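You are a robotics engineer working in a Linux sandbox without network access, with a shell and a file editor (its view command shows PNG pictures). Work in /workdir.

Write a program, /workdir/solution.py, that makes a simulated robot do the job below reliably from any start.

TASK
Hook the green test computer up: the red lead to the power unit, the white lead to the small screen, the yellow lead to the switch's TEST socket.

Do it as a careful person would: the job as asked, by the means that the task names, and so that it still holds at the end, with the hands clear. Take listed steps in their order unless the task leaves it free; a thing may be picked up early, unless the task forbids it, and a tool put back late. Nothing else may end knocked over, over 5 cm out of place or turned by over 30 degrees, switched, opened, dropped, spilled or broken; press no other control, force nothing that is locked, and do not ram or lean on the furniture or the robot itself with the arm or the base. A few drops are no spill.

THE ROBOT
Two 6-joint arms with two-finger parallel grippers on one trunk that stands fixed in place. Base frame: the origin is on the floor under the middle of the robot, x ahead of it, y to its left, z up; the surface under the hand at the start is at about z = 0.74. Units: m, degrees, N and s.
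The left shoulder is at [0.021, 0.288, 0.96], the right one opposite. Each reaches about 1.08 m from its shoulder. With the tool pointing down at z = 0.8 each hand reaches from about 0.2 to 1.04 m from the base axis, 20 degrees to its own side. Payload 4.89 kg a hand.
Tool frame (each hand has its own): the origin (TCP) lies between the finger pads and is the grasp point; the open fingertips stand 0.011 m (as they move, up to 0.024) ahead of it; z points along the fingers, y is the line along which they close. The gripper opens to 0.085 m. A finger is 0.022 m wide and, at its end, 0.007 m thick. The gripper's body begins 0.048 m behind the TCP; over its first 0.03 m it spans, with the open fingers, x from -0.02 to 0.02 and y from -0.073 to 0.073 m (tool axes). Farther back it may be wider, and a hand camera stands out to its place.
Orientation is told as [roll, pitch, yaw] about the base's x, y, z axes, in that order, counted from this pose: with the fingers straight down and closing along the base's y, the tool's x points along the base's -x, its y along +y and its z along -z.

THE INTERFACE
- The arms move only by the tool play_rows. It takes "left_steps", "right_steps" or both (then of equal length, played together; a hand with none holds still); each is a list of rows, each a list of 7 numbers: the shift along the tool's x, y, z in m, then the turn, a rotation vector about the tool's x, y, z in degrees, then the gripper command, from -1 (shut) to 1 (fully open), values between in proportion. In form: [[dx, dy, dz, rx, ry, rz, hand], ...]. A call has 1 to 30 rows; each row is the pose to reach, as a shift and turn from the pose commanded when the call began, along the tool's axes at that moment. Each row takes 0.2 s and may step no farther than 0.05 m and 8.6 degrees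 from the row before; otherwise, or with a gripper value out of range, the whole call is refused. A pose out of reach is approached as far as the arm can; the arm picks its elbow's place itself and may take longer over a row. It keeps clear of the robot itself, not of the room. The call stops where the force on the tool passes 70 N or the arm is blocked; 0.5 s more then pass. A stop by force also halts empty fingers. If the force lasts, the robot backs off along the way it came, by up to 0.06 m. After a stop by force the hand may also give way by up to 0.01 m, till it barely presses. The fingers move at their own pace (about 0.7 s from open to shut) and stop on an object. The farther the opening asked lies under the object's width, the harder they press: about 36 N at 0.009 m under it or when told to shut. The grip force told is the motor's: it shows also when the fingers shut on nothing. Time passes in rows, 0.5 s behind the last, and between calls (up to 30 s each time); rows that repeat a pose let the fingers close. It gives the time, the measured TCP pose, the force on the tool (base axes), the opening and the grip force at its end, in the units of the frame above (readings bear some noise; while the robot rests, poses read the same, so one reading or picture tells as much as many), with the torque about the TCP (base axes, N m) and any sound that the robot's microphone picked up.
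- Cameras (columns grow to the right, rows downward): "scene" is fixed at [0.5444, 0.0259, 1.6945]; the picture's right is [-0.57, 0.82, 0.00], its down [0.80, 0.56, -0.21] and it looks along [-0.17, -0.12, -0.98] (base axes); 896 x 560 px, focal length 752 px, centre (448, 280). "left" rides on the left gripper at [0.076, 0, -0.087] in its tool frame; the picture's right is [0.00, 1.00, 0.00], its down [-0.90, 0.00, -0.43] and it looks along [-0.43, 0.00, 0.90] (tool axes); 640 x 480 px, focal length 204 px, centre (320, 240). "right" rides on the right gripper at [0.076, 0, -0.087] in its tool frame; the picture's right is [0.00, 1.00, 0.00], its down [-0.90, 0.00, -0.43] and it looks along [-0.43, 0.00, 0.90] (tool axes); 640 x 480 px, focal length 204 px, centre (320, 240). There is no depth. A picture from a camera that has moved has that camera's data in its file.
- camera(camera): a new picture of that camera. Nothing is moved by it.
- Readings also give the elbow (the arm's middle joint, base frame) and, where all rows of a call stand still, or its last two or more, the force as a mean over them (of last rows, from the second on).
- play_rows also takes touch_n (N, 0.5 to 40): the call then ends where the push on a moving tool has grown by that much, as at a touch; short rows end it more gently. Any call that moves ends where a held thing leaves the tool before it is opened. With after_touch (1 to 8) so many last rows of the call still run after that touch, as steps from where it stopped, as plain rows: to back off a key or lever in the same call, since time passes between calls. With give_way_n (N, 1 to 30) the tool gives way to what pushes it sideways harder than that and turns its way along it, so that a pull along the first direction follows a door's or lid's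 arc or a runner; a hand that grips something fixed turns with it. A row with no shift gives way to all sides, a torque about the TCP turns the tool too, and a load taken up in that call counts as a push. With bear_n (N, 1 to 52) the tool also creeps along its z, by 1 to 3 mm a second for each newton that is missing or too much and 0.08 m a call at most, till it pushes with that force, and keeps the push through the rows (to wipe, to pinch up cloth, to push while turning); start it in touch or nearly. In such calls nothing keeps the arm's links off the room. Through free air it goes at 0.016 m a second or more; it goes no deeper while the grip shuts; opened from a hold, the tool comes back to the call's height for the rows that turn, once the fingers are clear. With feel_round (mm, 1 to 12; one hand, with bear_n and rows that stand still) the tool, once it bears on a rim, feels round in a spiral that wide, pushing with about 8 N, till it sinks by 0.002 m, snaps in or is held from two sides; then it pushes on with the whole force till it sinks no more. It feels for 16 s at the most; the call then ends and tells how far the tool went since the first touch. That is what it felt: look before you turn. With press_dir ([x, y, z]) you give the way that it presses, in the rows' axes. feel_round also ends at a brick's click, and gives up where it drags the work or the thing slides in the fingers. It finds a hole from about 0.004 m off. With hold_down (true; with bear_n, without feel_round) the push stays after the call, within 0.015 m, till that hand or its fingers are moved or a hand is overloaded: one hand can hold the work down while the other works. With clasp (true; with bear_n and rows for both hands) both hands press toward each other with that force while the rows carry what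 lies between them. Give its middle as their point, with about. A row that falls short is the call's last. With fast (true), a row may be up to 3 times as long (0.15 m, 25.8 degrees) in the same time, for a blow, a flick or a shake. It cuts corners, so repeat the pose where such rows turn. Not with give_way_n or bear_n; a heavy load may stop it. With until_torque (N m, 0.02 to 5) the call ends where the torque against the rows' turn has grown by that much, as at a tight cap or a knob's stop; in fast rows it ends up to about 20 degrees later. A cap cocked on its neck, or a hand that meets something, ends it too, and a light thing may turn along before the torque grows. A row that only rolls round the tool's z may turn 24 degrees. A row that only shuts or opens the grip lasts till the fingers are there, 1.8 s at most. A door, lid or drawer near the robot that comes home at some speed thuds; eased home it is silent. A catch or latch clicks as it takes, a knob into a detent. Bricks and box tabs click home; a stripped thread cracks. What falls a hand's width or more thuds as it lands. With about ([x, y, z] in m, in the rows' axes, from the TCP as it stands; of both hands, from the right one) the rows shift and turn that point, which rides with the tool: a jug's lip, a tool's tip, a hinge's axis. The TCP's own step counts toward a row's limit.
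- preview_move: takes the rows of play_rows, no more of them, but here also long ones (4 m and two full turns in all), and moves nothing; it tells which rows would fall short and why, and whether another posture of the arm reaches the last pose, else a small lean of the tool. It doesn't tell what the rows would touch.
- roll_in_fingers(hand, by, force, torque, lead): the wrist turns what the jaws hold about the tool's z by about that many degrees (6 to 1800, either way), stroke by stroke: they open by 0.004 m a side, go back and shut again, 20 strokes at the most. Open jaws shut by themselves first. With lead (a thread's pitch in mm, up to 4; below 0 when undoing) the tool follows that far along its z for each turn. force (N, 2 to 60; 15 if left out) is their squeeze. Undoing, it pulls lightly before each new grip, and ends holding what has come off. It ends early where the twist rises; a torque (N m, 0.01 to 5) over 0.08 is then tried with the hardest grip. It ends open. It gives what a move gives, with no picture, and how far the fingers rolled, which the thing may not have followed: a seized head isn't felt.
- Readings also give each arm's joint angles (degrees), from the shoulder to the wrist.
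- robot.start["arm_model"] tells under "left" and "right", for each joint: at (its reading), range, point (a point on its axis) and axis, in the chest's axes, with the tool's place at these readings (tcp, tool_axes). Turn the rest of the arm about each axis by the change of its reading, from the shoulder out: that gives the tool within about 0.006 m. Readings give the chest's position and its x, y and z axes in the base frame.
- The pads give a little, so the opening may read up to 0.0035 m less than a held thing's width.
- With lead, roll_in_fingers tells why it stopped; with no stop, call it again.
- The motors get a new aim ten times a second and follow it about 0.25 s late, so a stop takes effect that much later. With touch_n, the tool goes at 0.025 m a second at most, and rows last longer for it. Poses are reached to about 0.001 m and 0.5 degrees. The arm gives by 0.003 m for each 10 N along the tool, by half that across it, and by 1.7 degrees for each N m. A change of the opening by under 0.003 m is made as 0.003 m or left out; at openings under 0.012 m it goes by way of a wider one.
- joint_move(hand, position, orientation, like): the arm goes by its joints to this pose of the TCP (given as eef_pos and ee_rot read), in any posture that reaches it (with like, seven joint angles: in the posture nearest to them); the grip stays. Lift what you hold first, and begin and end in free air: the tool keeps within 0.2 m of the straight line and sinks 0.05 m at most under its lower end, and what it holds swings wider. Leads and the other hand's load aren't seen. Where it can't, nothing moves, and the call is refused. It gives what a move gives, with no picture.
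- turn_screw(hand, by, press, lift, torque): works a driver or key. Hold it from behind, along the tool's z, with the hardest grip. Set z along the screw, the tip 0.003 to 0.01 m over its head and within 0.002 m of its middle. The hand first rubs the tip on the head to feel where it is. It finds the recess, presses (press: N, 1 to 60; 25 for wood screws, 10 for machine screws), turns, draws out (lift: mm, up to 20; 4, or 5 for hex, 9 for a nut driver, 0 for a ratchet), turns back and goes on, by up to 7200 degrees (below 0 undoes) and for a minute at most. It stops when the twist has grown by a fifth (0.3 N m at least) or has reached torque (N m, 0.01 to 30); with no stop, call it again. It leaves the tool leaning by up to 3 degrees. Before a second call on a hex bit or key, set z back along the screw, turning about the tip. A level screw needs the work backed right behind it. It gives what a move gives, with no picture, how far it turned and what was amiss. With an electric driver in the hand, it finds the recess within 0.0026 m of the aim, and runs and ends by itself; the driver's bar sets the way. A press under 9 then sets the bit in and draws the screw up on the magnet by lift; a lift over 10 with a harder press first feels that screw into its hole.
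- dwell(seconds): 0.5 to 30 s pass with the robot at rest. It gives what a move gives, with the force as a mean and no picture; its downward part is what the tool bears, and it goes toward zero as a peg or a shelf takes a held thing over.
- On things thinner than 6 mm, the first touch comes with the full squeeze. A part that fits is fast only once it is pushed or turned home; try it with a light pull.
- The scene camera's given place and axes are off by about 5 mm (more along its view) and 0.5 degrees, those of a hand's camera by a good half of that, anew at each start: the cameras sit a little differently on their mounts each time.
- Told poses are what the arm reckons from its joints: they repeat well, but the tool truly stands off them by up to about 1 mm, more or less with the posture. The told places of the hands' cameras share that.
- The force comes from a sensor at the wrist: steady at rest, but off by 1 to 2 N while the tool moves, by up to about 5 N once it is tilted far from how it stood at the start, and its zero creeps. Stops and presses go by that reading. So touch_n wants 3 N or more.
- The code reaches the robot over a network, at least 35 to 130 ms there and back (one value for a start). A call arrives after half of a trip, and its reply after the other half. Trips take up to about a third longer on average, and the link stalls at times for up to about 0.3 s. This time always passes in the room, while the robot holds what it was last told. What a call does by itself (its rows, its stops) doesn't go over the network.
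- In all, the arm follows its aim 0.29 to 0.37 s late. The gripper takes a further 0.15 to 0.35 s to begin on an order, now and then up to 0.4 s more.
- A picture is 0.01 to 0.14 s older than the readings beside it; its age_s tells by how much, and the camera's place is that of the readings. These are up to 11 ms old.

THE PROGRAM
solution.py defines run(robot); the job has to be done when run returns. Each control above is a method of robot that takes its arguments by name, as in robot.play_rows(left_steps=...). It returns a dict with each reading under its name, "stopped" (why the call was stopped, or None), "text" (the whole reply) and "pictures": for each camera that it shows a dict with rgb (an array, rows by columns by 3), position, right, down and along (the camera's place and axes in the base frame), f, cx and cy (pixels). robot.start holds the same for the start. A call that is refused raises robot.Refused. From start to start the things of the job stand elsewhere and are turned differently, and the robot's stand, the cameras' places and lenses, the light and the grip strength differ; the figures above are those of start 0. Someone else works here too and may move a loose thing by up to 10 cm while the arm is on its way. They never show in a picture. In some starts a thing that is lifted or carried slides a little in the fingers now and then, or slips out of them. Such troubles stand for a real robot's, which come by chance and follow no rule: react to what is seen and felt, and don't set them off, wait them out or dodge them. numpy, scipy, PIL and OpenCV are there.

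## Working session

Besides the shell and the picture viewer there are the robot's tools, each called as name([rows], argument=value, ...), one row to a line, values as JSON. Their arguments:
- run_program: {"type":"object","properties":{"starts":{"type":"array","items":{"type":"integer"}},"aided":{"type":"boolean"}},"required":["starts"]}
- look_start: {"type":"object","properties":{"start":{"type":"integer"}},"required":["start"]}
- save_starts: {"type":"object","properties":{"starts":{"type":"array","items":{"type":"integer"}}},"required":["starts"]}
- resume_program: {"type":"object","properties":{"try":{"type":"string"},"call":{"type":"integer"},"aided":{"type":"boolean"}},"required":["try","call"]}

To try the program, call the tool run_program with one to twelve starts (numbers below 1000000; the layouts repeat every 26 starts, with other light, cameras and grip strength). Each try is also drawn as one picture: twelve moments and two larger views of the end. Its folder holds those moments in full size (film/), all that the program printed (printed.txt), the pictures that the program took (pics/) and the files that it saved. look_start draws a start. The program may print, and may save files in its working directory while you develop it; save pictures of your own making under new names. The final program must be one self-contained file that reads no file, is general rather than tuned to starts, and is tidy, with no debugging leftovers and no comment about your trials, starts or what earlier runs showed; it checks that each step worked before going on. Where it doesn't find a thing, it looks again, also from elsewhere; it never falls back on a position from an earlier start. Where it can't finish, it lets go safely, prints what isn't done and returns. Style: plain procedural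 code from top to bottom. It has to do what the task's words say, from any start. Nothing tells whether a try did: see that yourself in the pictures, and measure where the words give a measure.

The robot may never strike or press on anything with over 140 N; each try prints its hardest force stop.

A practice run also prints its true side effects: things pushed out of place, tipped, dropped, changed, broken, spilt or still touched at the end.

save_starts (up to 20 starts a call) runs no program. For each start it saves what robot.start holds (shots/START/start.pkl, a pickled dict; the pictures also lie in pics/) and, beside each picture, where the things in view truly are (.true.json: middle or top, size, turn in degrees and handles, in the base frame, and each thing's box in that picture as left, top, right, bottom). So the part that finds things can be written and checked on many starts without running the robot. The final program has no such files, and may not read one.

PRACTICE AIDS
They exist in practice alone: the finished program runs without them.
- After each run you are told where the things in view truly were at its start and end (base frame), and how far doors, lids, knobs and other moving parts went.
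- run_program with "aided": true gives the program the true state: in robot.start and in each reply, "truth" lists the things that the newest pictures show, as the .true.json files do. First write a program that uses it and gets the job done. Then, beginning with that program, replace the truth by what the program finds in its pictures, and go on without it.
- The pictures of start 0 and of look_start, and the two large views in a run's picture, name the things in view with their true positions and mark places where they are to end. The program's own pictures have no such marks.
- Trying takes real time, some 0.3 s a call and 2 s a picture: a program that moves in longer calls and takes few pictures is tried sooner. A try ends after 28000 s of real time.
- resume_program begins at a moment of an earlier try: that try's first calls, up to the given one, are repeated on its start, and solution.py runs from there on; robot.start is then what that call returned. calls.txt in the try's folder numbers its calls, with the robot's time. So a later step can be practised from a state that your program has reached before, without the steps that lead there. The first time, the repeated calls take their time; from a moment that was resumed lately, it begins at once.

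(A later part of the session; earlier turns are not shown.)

View /workdir/tmp/a.png

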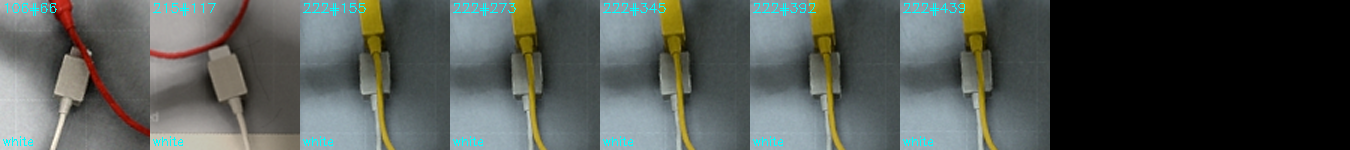

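```bash
cd /workdir && cp dev/core_v4.py solution.py && diff dev/core_v4.py dev/core.py; wc -l dev/core.py; sed -n 1,330p dev/core.py
```

```text
711a712,737
> def hanging_height(points):
>     """About how high a plugged lead hangs at these points."""
>     return 0.003 + 0.033 * ramp(points[:, 0], -0.135, -0.05)
> 
> 
> def bodies_in(view):
>     """A mask of what is thicker than a cable."""
>     return opened(((view['red'] + view['yellow'] + view['patch']) > 0.75).astype(np.float32), disc(9))
> 
> 
> def nose_is_caught(view, colour, plug):
>     """Whether another lead passes over the front of a plug, so that lifting the plug would take it along."""
>     nose = spread_out(plug, np.arange(0.008, HALF_BODY + LEADS[colour]['tip'] + 0.001, 0.001), [-0.003, 0.0, 0.003])
>     return any((sample(view, cables_of(view, [other]), nose, hanging_height(nose) if is_home(other) else 0.01) > 0.5).sum() > 5
>                for other in LEADS if other != colour)
> 
> 
> def freer_side(view, plug):
>     """1 if less lies on a plug's left than on its right, else -1."""
>     things = 3 * bodies_in(view) + cables_of(view, LEADS)
>     beside = np.arange(0.013, 0.05, 0.002)
>     left, right = (np.mean(sample(view, things, spread_out(plug, np.arange(-0.02, 0.021, 0.002), side * beside), 0.008)
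>                            .reshape(len(beside), -1).mean(1) / beside ** 2) for side in (1, -1))
>     return 1 if left < right else -1
> 
> 
715c741
<     thick = opened(((view['red'] + view['yellow'] + view['patch']) > 0.75).astype(np.float32), disc(9))
---
>     thick = bodies_in(view)
727c753
<         hanging = 0.003 + 0.033 * ramp(upper[:, 0], -0.135, -0.05)
---
>         hanging = hanging_height(upper)
1147 dev/core.py
"""Hooks the green test computer up to the power unit, the small screen and the switch.

Unless a name says otherwise, places are in the bench frame: x is zero on the units' front faces
and negative in front of them, y runs to the left from the computer's middle, z is the height
above the table. Lengths are in metres, yaw and pitch in degrees.
"""
import cv2
import numpy as np
from scipy.ndimage import map_coordinates
from scipy.optimize import least_squares
from scipy.spatial.transform import Rotation

# The leads in the order of the job, with their plugs' sizes and their sockets.
LEADS = {
    'red': dict(width=0.012, height=0.012, tip=0.010, sockets=('POWER', 'power unit')),
    'white': dict(width=0.020, height=0.012, tip=0.009, sockets=('VIDEO', 'screen')),
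    'yellow': dict(width=0.014, height=0.013, tip=0.013, sockets=('NETWORK', 'TEST')),
}
SURE = {'red': 0.68, 'white': 0.8, 'yellow': 0.68}      # the least score of a real plug
HALF_BODY = 0.014       # half the length of a plug's body
GRIP_BACK = 0.002       # a plug is gripped this far behind the middle of its body
CABLE = 0.004           # a cable's thickness
ON_MAT, OVER_CABLE = 0.0008, 0.0046     # heights of the fingertips in a grip
ROCKING = [-3] * 2 + [3] * 4 + [-3] * 5 + [3] * 6       # steps of pitch for a plug that binds in its socket
# Socket shapes: width, height, the name on the computer and the name on another unit.
SHAPES = {
    'round': (0.0072, 0.0072, 'POWER', 'power unit'),
    'flat': (0.0168, 0.0072, 'VIDEO', 'screen'),
    'square': (0.0146, 0.0108, 'NETWORK', 'switch'),
}

TABLE = 0.74            # rough height of the table in the base frame; each hand feels it
OPEN = 0.085            # the gripper's full opening
TIP_OPEN, TIP_SHUT = 0.011, 0.0244      # fingertips ahead of the TCP
FINGER = 0.0075         # a fingertip's thickness
TRAVEL = 0.090          # TCP height at which fingers and a held plug pass over everything
RIGHTMOST = -0.335      # with the TCP farther to the right, the forearm would come near the wall
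REST = {'left': (0.5, 0.36, 1.08), 'right': (0.5, -0.36, 1.05)}     # base frame
SIDE = {'left': 1, 'right': -1}
POINTING_DOWN = np.diag([-1.0, 1.0, -1.0])

# The top view: its corner, its size in pixels of 1 mm, and the height of its plane.
MAP_CORNER, MAP_SIZE, MAP_HEIGHT = np.array([-0.33, -0.47]), (420, 740), 0.012
FACE_PIXEL = 0.00025    # pixel size of the view of the units' faces

read = {}       # the newest readings
aim = {}        # hand -> commanded place and axes (base frame) and opening
mount = {}      # hand -> correction of its camera's pose
table = {}      # hand -> the table's height as that hand feels it
bench = {}      # origin and axes of the bench frame
sockets = {}    # name -> its place, the hand that serves it, and whether it is plugged
heard = []      # all sounds so far
misses = []     # what went wrong where, since a lead was last moved


class CannotFinish(Exception):
    pass


# ---------------------------------------------------------------- frames and motion

def ramp(value, low, high):
    return np.clip((value - low) / (high - low), 0, 1)


def ahead(yaw):
    """The level unit vector of a heading."""
    yaw = np.radians(yaw)
    return np.stack([np.cos(yaw), np.sin(yaw)], -1)


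def to_base(place):
    return bench['origin'] + bench['axes'] @ np.asarray(place, float)


def to_bench(place):
    return bench['axes'].T @ (np.asarray(place, float) - bench['origin'])


def set_bench(x, y, yaw):
    bench['origin'] = np.array([x, y, TABLE])
    bench['axes'] = Rotation.from_euler('z', yaw, degrees=True).as_matrix()


def measured(hand):
    """The tool's place and axes in the base frame."""
    turn = Rotation.from_euler('xyz', read[hand + '_ee_rot'], degrees=True)
    return np.array(read[hand + '_eef_pos'], float), turn.as_matrix() @ POINTING_DOWN


def here(hand):
    return to_bench(measured(hand)[0])


def push_felt(hand):
    """How hard the tool presses toward the units."""
    return -bench['axes'][:, 0] @ read[hand + '_ft_force']


def take(reply):
    read.update(reply)
    heard.extend(line for line in reply['text'].splitlines() if line.startswith('heard'))


def row_to(hand, place, yaw, pitch):
    """The shift and turn from the commanded pose to this one, along the tool's axes."""
    turn = Rotation.from_euler('xyz', [0, pitch, yaw], degrees=True).as_matrix()
    axes = aim[hand]['axes']
    goal_axes = bench['axes'] @ turn @ POINTING_DOWN
    return np.concatenate([axes.T @ (to_base(place) - aim[hand]['place']),
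                           Rotation.from_matrix(axes.T @ goal_axes).as_rotvec(degrees=True)])


def in_reach(robot, hand, place, yaw=0.0, pitch=0.0):
    row = [*row_to(hand, place, yaw, pitch).tolist(), 1.0]
    return place[1] >= RIGHTMOST and 'short' not in robot.preview_move(**{hand + '_steps': [row]})['text']


def play(robot, hand, row, step=0.04, rest=1, touch=None):
    """Plays one straight move and keeps track of the commanded pose. True if it wasn't stopped."""
    count = max(1, np.linalg.norm(row[:3]) / step, np.linalg.norm(row[3:]) / 7)
    count = min(int(np.ceil(count)), 30 - rest)
    grip = float(np.clip(2 * aim[hand]['gap'] / OPEN - 1, -1, 1))
    rows = [[*(row * min(k / count, 1)).tolist(), grip] for k in range(1, count + rest + 1)]
    take(robot.play_rows(**{hand + '_steps': rows}, **({'touch_n': touch} if touch else {})))

    place = aim[hand]['place'] + aim[hand]['axes'] @ row[:3]
    axes = aim[hand]['axes'] @ Rotation.from_rotvec(row[3:], degrees=True).as_matrix()
    real_place, real_axes = measured(hand)
    loaded = np.linalg.norm(read[hand + '_ft_force']) > 2.5
    arrived = not read['stopped'] and (loaded or np.linalg.norm(real_place - place) < 0.003)
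    trust = 1.0 if not arrived else 0.0 if loaded else 0.3
    error = Rotation.from_matrix(axes.T @ real_axes).as_rotvec()
    aim[hand]['place'] = place + trust * (real_place - place)
    aim[hand]['axes'] = axes @ Rotation.from_rotvec(trust * error).as_matrix()
    return arrived


def move(robot, hand, place, yaw=0.0, pitch=0.0, **how):
    return play(robot, hand, row_to(hand, place, yaw, pitch), **how)


def shift(robot, hand, by, **how):
    """Moves the tool by this much without turning it."""
    return play(robot, hand, np.append(aim[hand]['axes'].T @ bench['axes'] @ by, [0, 0, 0]), **how)


def pitch_about(robot, hand, pivot, angle):
    """Pitches the tool about a point that it carries."""
    turn, arm = np.array([0.0, angle, 0.0]), pivot - here(hand)
    by = arm - Rotation.from_rotvec(turn, degrees=True).apply(arm)
    to_tool = aim[hand]['axes'].T @ bench['axes']
    return play(robot, hand, np.concatenate([to_tool @ by, to_tool @ turn]), rest=2)


def set_gap(robot, hand, gap):
    """Opens or shuts the fingers on the spot and returns their opening."""
    aim[hand]['gap'] = gap
    play(robot, hand, np.zeros(6), rest=3)
    return read[hand + '_finger_gap']


def rise(robot, hand, **how):
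    """Goes straight up to the travelling height."""
    climb = TRAVEL - here(hand)[2]
    return climb < 0.003 or shift(robot, hand, [0, 0, climb], step=0.012, **how)


def go_to_rest(robot, hand):
    if np.linalg.norm(measured(hand)[0] - REST[hand]) > 0.01:
        rise(robot, hand)
        aim[hand]['gap'] = OPEN
        place = to_bench(REST[hand])
        if here(hand)[0] > -0.06 and here(hand)[2] < 0.2:
            shift(robot, hand, [-0.06 - here(hand)[0], 0, 0.04])
        move(robot, hand, place, -np.degrees(np.arcsin(bench['axes'][1, 0])))


def travel(robot, hand, place, yaw=0.0, pitch=0.0):
    """Brings an empty, open hand to a pose above the bench, with the other hand out of its way."""
    go_to_rest(robot, 'left' if hand == 'right' else 'right')
    rise(robot, hand)
    aim[hand]['gap'] = OPEN
    return in_reach(robot, hand, place, yaw, pitch) and move(robot, hand, place, yaw, pitch, rest=3)


# ---------------------------------------------------------------- cameras

def camera_from(picture, origin, axes):
    """A picture with its camera's pose in the frame of this origin and these axes."""
    own = np.stack([picture['right'], picture['down'], picture['along']], 1)
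    return dict(rgb=picture['rgb'], eye=axes.T @ (picture['position'] - origin), axes=axes.T @ own,
                f=picture['f'], centre=np.array([picture['cx'], picture['cy']]) - 0.5)


def corrected(camera, by):
    return dict(camera, eye=camera['eye'] + camera['axes'] @ by[:3],
                axes=camera['axes'] @ Rotation.from_rotvec(by[3:]).as_matrix())


def look(robot, hand):
    picture = robot.camera(camera=hand)['pictures'][hand]
    return corrected(camera_from(picture, bench['origin'], bench['axes']), mount[hand])


def project(camera, points):
    local = (points - camera['eye']) @ camera['axes']
    return camera['centre'] + camera['f'] * local[..., :2] / np.maximum(local[..., 2:], 1e-3)


def resample(camera, points):
    """The colours that the camera sees at a grid of points."""
    pixels = project(camera, points).astype(np.float32)
    return cv2.remap(camera['rgb'], pixels, None, cv2.INTER_CUBIC,
                     borderMode=cv2.BORDER_REPLICATE).astype(np.float32)


def finger_outline(gap):
    """Points on the open pads' outline (tool frame), with the way along it and the way outward."""
    outline = []
    for side in (-1, 1):
        y = side * gap / 2
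        outline += [([x, y, TIP_OPEN], [1, 0, 0], [0, 0, 1]) for x in np.linspace(-0.005, 0.005, 7)]
        outline += [([-0.011, y, TIP_OPEN - z], [0, 0, 1], [-1, 0, 0]) for z in np.linspace(0.006, 0.02, 7)]
        outline += [([0.010, y + side * d, TIP_OPEN - 0.0022], [0, 1, 0], [0, 0, 1])
                    for d in np.linspace(0.001, 0.005, 5)]
    return [np.array(part, float) for part in zip(*outline)]


def fit_mount(cameras, gap):
    """The camera correction that lays the pads' outline on the pictures, and the share that fits."""
    camera = dict(cameras[0], eye=np.mean([c['eye'] for c in cameras], 0),
                  axes=np.mean([c['axes'] for c in cameras], 0))
    light = np.max([cv2.GaussianBlur(c['rgb'].max(2).astype(np.float32), (0, 0), 0.6) for c in cameras], 0)
    points, along, outward = finger_outline(gap)
    pixels = project(camera, points)
    normal = (project(camera, points + 0.001 * along) - pixels)[:, ::-1] * [1, -1]
    normal *= np.sign(np.sum(normal * (project(camera, points + 0.001 * outward) - pixels), 1))[:, None]
    normal /= np.linalg.norm(normal, axis=1)[:, None]

    def light_at(where):
        return map_coordinates(light, [where[..., 1], where[..., 0]], order=1)

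    across = np.arange(-0.009, 0.0091, 0.00075)
    shifts = np.stack(np.meshgrid(across, across, 1.5 * across[::2]), -1).reshape(-1, 3)
    pixels = project(camera, points - (shifts @ camera['axes'].T)[:, None])
    contrast = light_at(pixels + 1.2 * normal) - light_at(pixels - 1.2 * normal)
    by = np.append(shifts[np.argmax(contrast.sum(1))], [0, 0, 0])
    steps = np.linspace(-2, 2, 41)
    for _ in range(3):
        pixels = project(corrected(camera, by), points)
        slope = np.gradient(light_at(pixels[:, None] + steps[:, None] * normal[:, None]), axis=1)
        weight = np.maximum(slope, 0) ** 2 + 1e-9
        edges = pixels + (weight @ steps / weight.sum(1))[:, None] * normal

        def misfit(c):
            return np.sum((project(corrected(camera, c), points) - edges) * normal, 1)

        by = least_squares(lambda c: np.concatenate([2 * np.tanh(misfit(c) / 0.6), c[:3] / 0.003, c[3:] / 0.005]),
                           by, x_scale=0.001).x
    return by, np.mean((abs(misfit(by)) < 0.5) & (slope.max(1) > 0.3))


def calibrate(robot, hand):
    """Finds how the hand's camera sits on its mount, from its own fingers seen against the mat."""
    cameras = []
    for x, y in ((-0.18, 0.06), (-0.16, 0.09), (-0.20, 0.02), (-0.14, 0.12), (-0.22, 0.10)):
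        travel(robot, hand, [x, SIDE[hand] * y, 0.13])
        cameras.append(camera_from(robot.camera(camera=hand)['pictures'][hand], *measured(hand)))
        if len(cameras) > 1:
            mount[hand], share = fit_mount(cameras, read[hand + '_finger_gap'])
            if share > 0.85:
                return
    if share < 0.6:
        raise CannotFinish(f'the {hand} camera does not show its fingers clearly')


# ---------------------------------------------------------------- the bench and its sockets

def green_patches(rgb):
    """The green patches of a picture as masks, the largest first."""
    green = cv2.inRange(cv2.cvtColor(np.clip(rgb, 0, 255).astype(np.uint8), cv2.COLOR_RGB2HSV),
                        (45, 60, 18), (88, 255, 255))
    green = cv2.morphologyEx(opened(green, np.ones((3, 3))), cv2.MORPH_CLOSE, np.ones((5, 5)))
    _, labels, stats, _ = cv2.connectedComponentsWithStats(green)
    areas = stats[1:, cv2.CC_STAT_AREA]
    return [labels == 1 + index for index in np.argsort(-areas) if areas[index] > 100]


def computer_in(pictures):
    """The rough middle (base frame) of the largest green thing that stands within reach, or None."""
    best, best_area = None, 0.003
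    for picture in pictures:
        camera = camera_from(picture, np.zeros(3), np.eye(3))
        for patch in green_patches(camera['rgb']):
            rows, columns = np.nonzero(patch)
            ray = camera['axes'] @ [*(([columns.mean(), rows.mean()] - camera['centre']) / camera['f']), 1]
            depth = (TABLE + 0.032 - camera['eye'][2]) / ray[2]
            middle, area = camera['eye'] + depth * ray, len(rows) * (depth / camera['f']) ** 2
            if depth > 0 and best_area < area < 0.05 and 0.4 < middle[0] < 1.1 and abs(middle[1]) < 0.45:
                best, best_area = middle, area
    return best


def find_computer(robot):
    """Sets the bench frame roughly, once a look from above agrees with an earlier picture."""
    set_bench(0, 0, 0)
    guess = computer_in(robot.start['pictures'].values())
    for x, y in ((0.6, -0.1), (0.8, -0.1), (0.7, -0.3), (0.6, 0.1), (0.5, -0.2)):
        if guess is not None:
            x, y = guess[0] - 0.1, guess[1]
        travel(robot, 'right', [x, y, 0.28])
        middle = computer_in([robot.camera(camera='right')['pictures']['right']])
        if guess is not None and middle is not None and np.linalg.norm(middle - guess) < 0.08:
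            set_bench(middle[0] - 0.048, middle[1], 0)
            return
        guess = middle
    raise CannotFinish('the green computer is not to be seen')


def find_front(robot):
    """Lays the bench frame on the line where the computer's front face meets the table."""
    x, y = np.meshgrid(np.arange(-0.1, 0.1, 0.001), np.arange(-0.16, 0.16, 0.001), indexing='ij')
    for back, side in ((0.05, 0.0), (0.08, -0.03), (0.03, 0.03)):
        travel(robot, 'right', [-back, side, 0.15], pitch=-20)
        flat = resample(look(robot, 'right'), np.stack([x, y, np.full_like(x, 0.002)], -1))
        green = next(iter(green_patches(flat)), np.zeros_like(x))
        columns = np.nonzero(green.any(0))[0]
        if len(columns) < 100:
            continue
```

```bash
cd /workdir && sed -n 330,740p dev/core.py
```

```text
            continue
        xs, ys = x[np.argmax(green[:, columns], 0), 0], y[0, columns]
        slope = np.median((xs[60:] - xs[:-60]) / (ys[60:] - ys[:-60]))
        on_line = abs(xs - slope * ys - np.median(xs - slope * ys)) < 0.003
        if on_line.sum() > 80:
            slope, offset = np.polyfit(ys[on_line], xs[on_line], 1)
            middle = (ys[on_line].min() + ys[on_line].max()) / 2
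            set_bench(*to_base([offset + slope * middle, middle, 0])[:2], -np.degrees(np.arctan(slope)))
            return
    raise CannotFinish("the computer's front face is not to be seen")


def face_points(y, z, half_width, half_height):
    """A grid on the plane of the units' faces, as somebody in front of them sees it."""
    right, down = np.meshgrid(np.arange(-half_width, half_width, FACE_PIXEL),
                              np.arange(-half_height, half_height, FACE_PIXEL))
    return np.stack([np.zeros_like(right), y - right, z - down], -1)


def socket_shape(shape, grow):
    width, height = SHAPES[shape][:2]
    a, b = np.meshgrid(np.arange(-56, 57) * FACE_PIXEL, np.arange(-44, 45) * FACE_PIXEL)
    out = np.hypot(a, b) - width / 2 if shape == 'round' else np.maximum(abs(a) - width / 2, abs(b) - height / 2)
    return np.clip((grow - out) / FACE_PIXEL + 0.5, 0, 1).astype(np.float32)


def sockets_in(camera):
    """The sockets in a picture, as names and points: symmetric patches on an evenly coloured face."""
    points = face_points(camera['eye'][1], 0.034, 0.125, 0.026)
    face = resample(camera, points)
    scores, colours = [], []
    for shape in SHAPES:
        inside, ring = socket_shape(shape, -0.0006), socket_shape(shape, 0.0036) - socket_shape(shape, 0.0012)
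        inside, ring = inside / inside.sum(), ring / ring.sum()
        colour = cv2.filter2D(face, -1, ring)
        spread = np.sqrt(np.maximum(cv2.filter2D(face * face, -1, ring) - colour ** 2, 0).sum(2))
        scores.append(np.linalg.norm(cv2.filter2D(face, -1, inside) - colour, axis=2)
                      / (spread + 3 + 0.04 * np.linalg.norm(colour, axis=2)))
        colours.append(colour)
    best = np.pad(np.max(scores, 0)[48:-48, 56:-56], ((48, 48), (56, 56)))
    face = cv2.GaussianBlur(face, (0, 0), 1.5)
    found = []
    while best.max() > 1.5:
        row, column = np.unravel_index(np.argmax(best), best.shape)
        best[:, max(0, column - 80):column + 80] = 0
        index = np.argmax([score[row, column] for score in scores])
        width, height, on_computer, on_other = list(SHAPES.values())[index]
        a, b = int(width / 2 / FACE_PIXEL) + 8, int(height / 2 / FACE_PIXEL) + 8
        patch = face[row - b - 12:row + b + 13, column - a - 12:column + a + 13]
        symmetry = cv2.matchTemplate(patch, patch[12:-12, 12:-12][::-1, ::-1].copy(), cv2.TM_CCOEFF_NORMED)
        if symmetry.max() > 0.78:
            i, j = np.unravel_index(np.argmax(symmetry), symmetry.shape)
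            red, green, blue = colours[index][row, column]
            name = on_computer if green > 1.35 * red and green > blue else on_other
            found.append((name, points[row, column] - np.array([0, j - 12, i - 12]) * FACE_PIXEL / 2))
    return found


def reads_as(camera, point, word):
    """How well the light lettering under a socket matches a word."""
    label = resample(camera, face_points(point[1], point[2] - 0.019, 0.025, 0.009)).min(2)
    ink = label > (np.percentile(label, 30) + np.percentile(label, 97)) / 2
    _, blots = cv2.connectedComponents(opened(ink.astype(np.uint8), np.ones((3, 3))))
    letters = ~np.isin(blots, [0, *blots[:, 0], *blots[:, -1]])
    left, top, width, height = cv2.boundingRect(letters.astype(np.uint8))
    if min(width, height) < 10:
        return -1.0
    drawn = cv2.putText(np.zeros((80, 260), np.uint8), word, (10, 60), cv2.FONT_HERSHEY_SIMPLEX, 2, 255, 7)
    x, y, w, h = cv2.boundingRect(drawn)
    drawn, label = (cv2.GaussianBlur(cv2.resize(image, (96, 24), interpolation=cv2.INTER_AREA), (0, 0), 2)
                    for image in (drawn[y:y + h, x:x + w].astype(np.float32), label[top:top + height, left:left + width]))
    return np.corrcoef(drawn.ravel(), label.ravel())[0, 1]


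def locate_sockets(sightings):
    """Triangulates the sockets that one hand saw twice or more; they share one plane and one height."""
    groups = []
    for name, point, camera in sightings:
        group = next((g for g in groups if g[0][0] == name and abs(g[0][1][1] - point[1]) < 0.012), None)
        if group is None:
            groups.append([(name, point, camera)])
        else:
            group.append((name, point, camera))
    groups = [group for group in groups if len(group) > 1]
    if not groups:
        return {}
    height = np.median([point[2] for group in groups for _, point, _ in group])
    groups = [group for group in groups if abs(np.mean([point[2] for _, point, _ in group]) - height) < 0.005]

    def places(v):
        return [np.array([v[0] + v[1] * y, y, v[2]]) for y in v[3:]]

    def misfit(v):
        return np.concatenate([[v[1] / 0.01]] + [
            (project(camera, place) - project(camera, point)) / 0.3
            for place, group in zip(places(v), groups) for _, point, camera in group])

    fit = least_squares(misfit, [0, 0, height] + [group[0][1][1] for group in groups], loss='soft_l1', x_scale=0.001)
    located, best_reading = {}, 0.5
    for place, group in sorted(zip(places(fit.x), groups), key=lambda pair: len(pair[1])):
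        if group[0][0] != 'switch':
            located[group[0][0]] = place
            continue
        test, home = (max(reads_as(camera, point, word) for _, point, camera in group) for word in ('TEST', 'HOME'))
        if test > max(home + 0.1, best_reading):
            located['TEST'], best_reading = place, test
    return located


def find_sockets(robot):
    """Looks along the faces; a socket is served by the nearer of the hands that saw it."""
    wanted = [name for lead in LEADS.values() for name in lead['sockets']]
    sightings = {'right': [], 'left': []}
    for stations, x, pitch in ((np.arange(-0.33, 0.22, 0.09), 0.012, -25), (np.arange(-0.285, 0.26, 0.09), 0.0, -33)):
        for hand in sightings:
            for y in stations:
                if SIDE[hand] * to_base([0, y, 0])[1] > -0.07 and travel(robot, hand, [x, y, TRAVEL], pitch=pitch):
                    camera = look(robot, hand)
                    sightings[hand] += [(name, point, camera) for name, point in sockets_in(camera)]
            for name, place in locate_sockets(sightings[hand]).items():
                if name not in sockets or SIDE[hand] * to_base(place)[1] > 0:
                    sockets[name] = dict(place=place, hand=hand, plugged=False)
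        if all(name in sockets for name in wanted):
            break
    else:
        raise CannotFinish('not found: the socket ' + ', '.join(name for name in wanted if name not in sockets))

    places = {name: to_base(socket['place']) for name, socket in sockets.items()}
    xs, ys, _ = np.transpose(list(places.values()))
    slope, offset = np.polyfit(ys, xs, 1)
    set_bench(offset + slope * bench['origin'][1], bench['origin'][1], -np.degrees(np.arctan(slope)))
    for name, place in places.items():
        sockets[name]['place'] = to_bench(place)


# ---------------------------------------------------------------- the leads

def disc(size):
    return cv2.getStructuringElement(cv2.MORPH_ELLIPSE, (size, size))


def opened(image, shape):
    """The image without the light features that this shape doesn't fit into."""
    return cv2.morphologyEx(image, cv2.MORPH_OPEN, shape)


def top_view(camera):
    """A picture laid flat on the table, with a soft mask for each lead."""
    x, y = MAP_CORNER[:, None, None] + np.indices(MAP_SIZE) / 1000
    points = np.stack([x, y, np.full_like(x, MAP_HEIGHT)], -1)
    column, row = np.moveaxis(project(camera, points) - camera['centre'], -1, 0)
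    seen = (abs(column) < 318) & (row > -238) & ((row < 22) | (abs(column) < 58) & (row < 115))    # not the fingers
    image = cv2.GaussianBlur(resample(camera, points), (0, 0), 0.7)
    on_mat = seen & (x < -0.02) & (x > -0.21) & (abs(y + 0.08) < 0.28)
    mat = np.median(image[on_mat if on_mat.sum() > 2000 else seen], 0)
    r, g, b = np.moveaxis(np.maximum(image, 0) / np.maximum(mat, 1) + 0.03, -1, 0)
    red = ramp((r - np.maximum(g, b)) / r, 0.2, 0.42) * ramp(r, 0.15, 0.3) * ramp(g / r, 0.68, 0.56)
    yellow = ramp(b / g, 0.75, 0.55) * ramp(g / r, 0.5, 0.62) * ramp(g / r, 1.15, 1.0) * ramp(r, 0.25, 0.45)
    # White is what is lighter than the ground around it: a thin line for the cable, a patch for a plug.
    pale = ramp(b / r, 0.55, 0.7) * ramp(g / r, 0.7, 0.8) * (x < -0.002)
    plain = r * np.clip(1 - 0.5 * (red + yellow), 0.5, 1)
    filled = cv2.morphologyEx(cv2.medianBlur(plain, 5), cv2.MORPH_CLOSE, np.ones((9, 9)))
    ground = np.max([opened(filled, shape) for shape in (disc(35), np.ones((15, 71)), np.ones((71, 15)))], 0)
    near_ground = np.maximum(opened(plain, disc(11)), opened(filled, disc(15)))
    layers = dict(red=red, yellow=yellow, white=pale * ramp(opened(plain, disc(3)) / near_ground, 1.04, 1.14),
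                  patch=pale * ramp(plain / ground, 1.06, 1.24), seen=1)
    view = {name: (layer * seen).astype(np.float32) for name, layer in layers.items()}
    return dict(view, light=np.log(r), eye=camera['eye'])


def sample(view, layer, xy, z):
    """A layer of the top view where it shows points at the height z."""
    eye = view['eye']
    flat = eye[:2] + (xy - eye[:2]) * np.asarray((eye[2] - MAP_HEIGHT) / (eye[2] - z))[..., None]
    return map_coordinates(layer, np.moveaxis((flat - MAP_CORNER) * 1000, -1, 0), order=1)


def spread_out(poses, along, across):
    """A grid of points around each pose (x, y, yaw): so far along it and so far to its left."""
    a, b = (part.ravel()[:, None] for part in np.meshgrid(along, across))
    poses = np.asarray(poses)[..., None, :]
    return poses[..., :2] + a * ahead(poses[..., 2]) + b * ahead(poses[..., 2] + 90)


def colour_score(view, colour, poses):
    """How much the mask at each pose looks like a plug's body with a cable behind it."""
    half, height, tip = LEADS[colour]['width'] / 2, LEADS[colour]['height'], LEADS[colour]['tip']

    def cover(along, across, heights):
        points = spread_out(poses, along, across)
        return [sample(view, view[colour], points, z) for z in heights]

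    def outside(along, across):
        return np.minimum(*cover(along, across, (0.002, height - 0.001))).mean(1)

    length = np.linspace(-0.0125, 0.0125, 6)
    body = cover(length, [0.0015 - half, 0, half - 0.0015], [height - 0.001, 0.003])
    stub = cover(np.linspace(-0.019, -0.034, 6), [0.0], [0.006])
    return (np.mean(body, (0, 2)) + 0.5 * (np.mean(stub, (0, 2)) - 1)
            - 0.7 * outside(length, [-half - 0.0035, -half - 0.0015, half + 0.0015, half + 0.0035])
            - 0.5 * outside([-0.018, -0.021, -0.024], [-0.0075, 0.0075])
            - 0.3 * outside([0.016, 0.018], [-half, half])
            - 0.3 * outside([0.018 + tip, 0.022 + tip, 0.026 + tip], [0.0]))


def white_score(view, poses):
    """How much the picture at each pose looks like a light oblong with a light cable behind it."""
    coloured = view['red'] + view['yellow']

    def light(along, across, z=0.012):
        return sample(view, view['light'], spread_out(poses, along, across), z)

    def colour(along, across):
        return sample(view, coloured, spread_out(poses, along, across), 0.012).mean(1)

    def lighter(inside, outside):
        return ramp(inside - outside, 0.0, 0.12).mean(1)

    length, shoulders, stub = np.linspace(-0.011, 0.011, 6), [-0.007, 0.007], [-0.020, -0.023, -0.026, -0.029]
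    left, right = (lighter(light(length, [0.008 * side]), light(length, [0.012 * side])) for side in (1, -1))
    rear = lighter(light([-0.012], shoulders), light([-0.016], shoulders))
    front = lighter(light([0.012], shoulders), np.min([light([d], shoulders) for d in (0.016, 0.021, 0.027)], 0))
    cable = lighter(light(stub, [0.0], 0.007), np.maximum(light(stub, [-0.0055], 0.007), light(stub, [0.0055], 0.007)))
    uneven = np.abs(np.diff(light(length, [-0.006, 0.0, 0.006]).reshape(-1, 3, 6), axis=1)).mean((1, 2))
    return (0.3 * (left + right + cable) + 0.2 * (rear + front) - 0.3 - uneven - colour(length, [-0.006, 0.0, 0.006])
            - 0.2 * (colour(length, [-0.013, 0.013]) + colour(stub, [-0.006, 0.006])))


def plug_score(view, colour, poses):
    return white_score(view, poses) if colour == 'white' else colour_score(view, colour, poses)


def edge_score(view, colour, poses):
    """How sharply the picture changes across the outline of a plug's top at each pose."""
    half, top = LEADS[colour]['width'] / 2, LEADS[colour]['height'] - 0.0005
    layer = view['light' if colour == 'white' else colour]
    length = np.linspace(-0.011, 0.011, 8)
    shoulders = [0.001 - half, 0.002 - half, half - 0.002, half - 0.001]
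    front = shoulders if colour == 'white' else np.linspace(0.002 - half, half - 0.002, 4)

    def level(inset):
        parts = [spread_out(poses, length, [inset - half, half - inset]), spread_out(poses, [HALF_BODY - inset], front)]
        if colour == 'white':
            parts.append(spread_out(poses, [inset - HALF_BODY], shoulders))
        return sum(sample(view, layer, points, top).mean(1) for points in parts)

    return level(0.0008) - level(-0.0008)


def best_pose(score, pose, reach, count, turns):
    offsets = np.linspace(-reach, reach, count)
    poses = pose + np.stack(np.meshgrid(offsets, offsets, turns), -1).reshape(-1, 3)
    scores = score(poses)
    pose = poses[np.argmax(scores)]
    pose[2] = (pose[2] + 180) % 360 - 180
    return pose, scores.max()


def exact_pose(view, colour, pose):
    for search in ((0.005, 11, np.arange(-4, 5, 2.0)), (0.001, 9, np.arange(-2, 2.1, 0.5))):
        pose, _ = best_pose(lambda poses: edge_score(view, colour, poses), pose, *search)
    return pose


def cable_behind(view, colour, plug):
    """Poses along a plug's cable, also where it runs under others; 4 mm apart and each heading for the plug."""
    own = cv2.GaussianBlur(view[colour], (0, 0), 1.2)
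    guide = np.maximum(own, 0.35 * np.max([view[c] for c in LEADS if c != colour], 0))
    pose = np.append(plug[:2] - 0.024 * ahead(plug[2]), plug[2])
    turns = np.arange(-40, 41, 4.0)
    poses, blind = [], 0
    while len(poses) < 60 and blind < 9:
        rays = spread_out(pose + turns[:, None] * [0, 0, 1], -np.linspace(0.003, 0.018, 6), [0.0])
        strength = sample(view, guide, rays, 0.003).mean(1) - 0.003 * abs(turns)
        if strength.max() < 0.15:
            break
        yaw = pose[2] + turns[np.argmax(strength)]
        pose = np.append(pose[:2] - 0.004 * ahead(yaw), yaw)
        poses.append(pose)
        blind = 0 if sample(view, own, pose[None, :2], 0.003)[0] > 0.2 else blind + 1
    return poses


def cables_of(view, colours):
    """The long stretches in the masks of these leads, without glints and metal tips."""
    cables = np.zeros(MAP_SIZE, np.float32)
    for colour in colours:
        _, labels, stats, _ = cv2.connectedComponentsWithStats((view[colour] > 0.55).astype(np.uint8))
        is_long = np.hypot(stats[:, cv2.CC_STAT_WIDTH], stats[:, cv2.CC_STAT_HEIGHT]) > 50
        cables[is_long[labels] & (labels > 0)] = 1
    return cables


def covered_stretch(view, colour, cable, by):
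    """The number of a cable's poses up to the last place where the other lead lies on it."""
    if not cable:
        return 0
    above = sample(view, view[by] - view[colour], spread_out(cable, np.linspace(-0.002, 0.002, 5), [0.0]), 0.003)
    return 1 + max(np.nonzero(above.max(1) > 0.3)[0], default=-1)


def pinned_by(views, colour, plug, lane):
    """The earlier lead that lies both on a plug's cable and across its way: lifting the plug would knot the two."""
    view = min(views[:2], key=lambda v: abs(v['eye'][1] - plug[1]))
    cable = cable_behind(view, colour, plug)
    way = np.linspace(plug[:2], [-0.06, lane], 200)
    for earlier in leads_before(colour):
        crossed = sample(view, cables_of(view, [earlier]), way, 0.015).max() > 0.5
        if covered_stretch(view, colour, cable, earlier) and (crossed or not is_home(earlier)):
            return earlier
    return None


def best_apart(found):
    """Of scored poses, those with no better one close by, the best first."""
    kept = []
    for score, pose in sorted(found, key=lambda pair: -pair[0]):
        if all(np.linalg.norm(pose[:2] - other[:2]) > 0.03 for _, other in kept):
            kept.append((score, pose))
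    return kept


def loose_plugs_in(view, colour, expected=None):
    """The plugs of a colour that lie well in view, as scores and poses (middle of the body, yaw)."""
    x, y = MAP_CORNER[:, None, None] + np.indices(MAP_SIZE) / 1000
    eye = view['eye']
    mask = view['patch' if colour == 'white' else colour] * (np.hypot(x - eye[0], y - eye[1]) < 0.9 * eye[2])
    for name in LEADS[colour]['sockets']:
        if sockets[name]['plugged']:
            seat = sockets[name]['place'] - [0.02, 0, 0]
            flat = eye[:2] + (seat[:2] - eye[:2]) * (eye[2] - MAP_HEIGHT) / (eye[2] - seat[2])
            mask[np.hypot(x - flat[0], y - flat[1]) < 0.028] = 0

    seeds = [] if expected is None else [expected[:2]]
    thick = cv2.GaussianBlur(mask, (0, 0), LEADS[colour]['width'] * 330)
    while len(seeds) < 12 and thick.max() > (0.2 if colour == 'white' else 0.5):
        seeds.append(np.array([x.flat[np.argmax(thick)], y.flat[np.argmax(thick)]]))
        thick[np.hypot(x - seeds[-1][0], y - seeds[-1][1]) < 0.018] = 0
    found = []
    for seed in seeds:
        pose = np.append(seed, 0)
        for search in ((0.0125, 11, np.arange(-180, 180, 10)), (0.002, 5, np.arange(-7.5, 8, 2.5))):
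            pose, score = best_pose(lambda poses: plug_score(view, colour, poses), pose, *search)
        whole = sample(view, view['seen'], spread_out(pose, [-0.025, 0.016], [-0.01, 0.01]), MAP_HEIGHT).min() > 0.5
        if whole and score > SURE[colour] and pose[0] < -0.01:
            found.append((score, pose))

    # A cable that runs in between the units ends in a plug there.
    lines = np.stack(np.meshgrid([0.0], np.arange(-0.45, 0.25, 0.001), np.arange(-30, 31, 10.0)), -1).reshape(-1, 3)
    along = sample(view, mask, spread_out(lines, np.linspace(-0.006, -0.036, 11), [0.0]), 0.004)
    beside = sample(view, mask, spread_out(lines, [-0.030, -0.036], [-0.007, 0.007]), 0.004)
    strength = along.mean(1) - beside.mean(1)
    for score, pose in best_apart(zip(strength[strength > 0.8], lines[strength > 0.8])):
        if len(cable_behind(view, colour, pose)) > 10:
            found.append((0.6 * score, pose))
    return best_apart(found)


def missed(kind, pose):
    return any(kind == other and np.linalg.norm(pose[:2] - place[:2]) < 0.012 for other, place in misses)


def overview(robot, colours):
    """Looks down on the mat until the loose plugs of these colours are found, each lead's from right to left."""
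    views, found, plugs = [], {colour: [] for colour in colours}, {colour: [] for colour in colours}
    loose = {colour: sum(not sockets[name]['plugged'] for name in LEADS[colour]['sockets']) for colour in colours}
    for station in ((-0.07, 0.07, 0.20), (-0.07, -0.21, 0.20), (-0.02, -0.33, 0.22), (-0.05, -0.07, 0.16),
                    (-0.14, -0.15, 0.17), (-0.14, 0.10, 0.17), (-0.04, 0.10, 0.13), (-0.04, -0.25, 0.13),
                    (-0.14, -0.33, 0.17), (-0.07, 0.20, 0.20)):
        hand = next((hand for hand in ('right', 'left') if travel(robot, hand, station)), None)
        if hand is None:
            continue
        views.append(top_view(look(robot, hand)))
        for colour in colours:
            found[colour] += [pair for pair in loose_plugs_in(views[-1], colour) if not missed('nothing', pair[1])]
            best = [pose for _, pose in best_apart(found[colour])[:loose[colour]]]
            plugs[colour] = sorted(best, key=lambda pose: pose[1])
        if len(views) > 1 and all(len(plugs[colour]) == loose[colour] for colour in colours):
            break
    return views, plugs


def hanging_height(points):
    """About how high a plugged lead hangs at these points."""
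    return 0.003 + 0.033 * ramp(points[:, 0], -0.135, -0.05)


def bodies_in(view):
    """A mask of what is thicker than a cable."""
    return opened(((view['red'] + view['yellow'] + view['patch']) > 0.75).astype(np.float32), disc(9))


def nose_is_caught(view, colour, plug):
    """Whether another lead passes over the front of a plug, so that lifting the plug would take it along."""
    nose = spread_out(plug, np.arange(0.008, HALF_BODY + LEADS[colour]['tip'] + 0.001, 0.001), [-0.003, 0.0, 0.003])
    return any((sample(view, cables_of(view, [other]), nose, hanging_height(nose) if is_home(other) else 0.01) > 0.5).sum() > 5
               for other in LEADS if other != colour)


def freer_side(view, plug):
    """1 if less lies on a plug's left than on its right, else -1."""
    things = 3 * bodies_in(view) + cables_of(view, LEADS)
    beside = np.arange(0.013, 0.05, 0.002)
    left, right = (np.mean(sample(view, things, spread_out(plug, np.arange(-0.02, 0.021, 0.002), side * beside), 0.008)
                           .reshape(len(beside), -1).mean(1) / beside ** 2) for side in (1, -1))
    return 1 if left < right else -1


def room_for_fingers(view, colour, pose, width, lows):
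    """The place, opening and fingertip height of a grip across this pose that meets nothing, or None."""
    seats = [socket['place'] for socket in sockets.values() if socket['plugged']]
```

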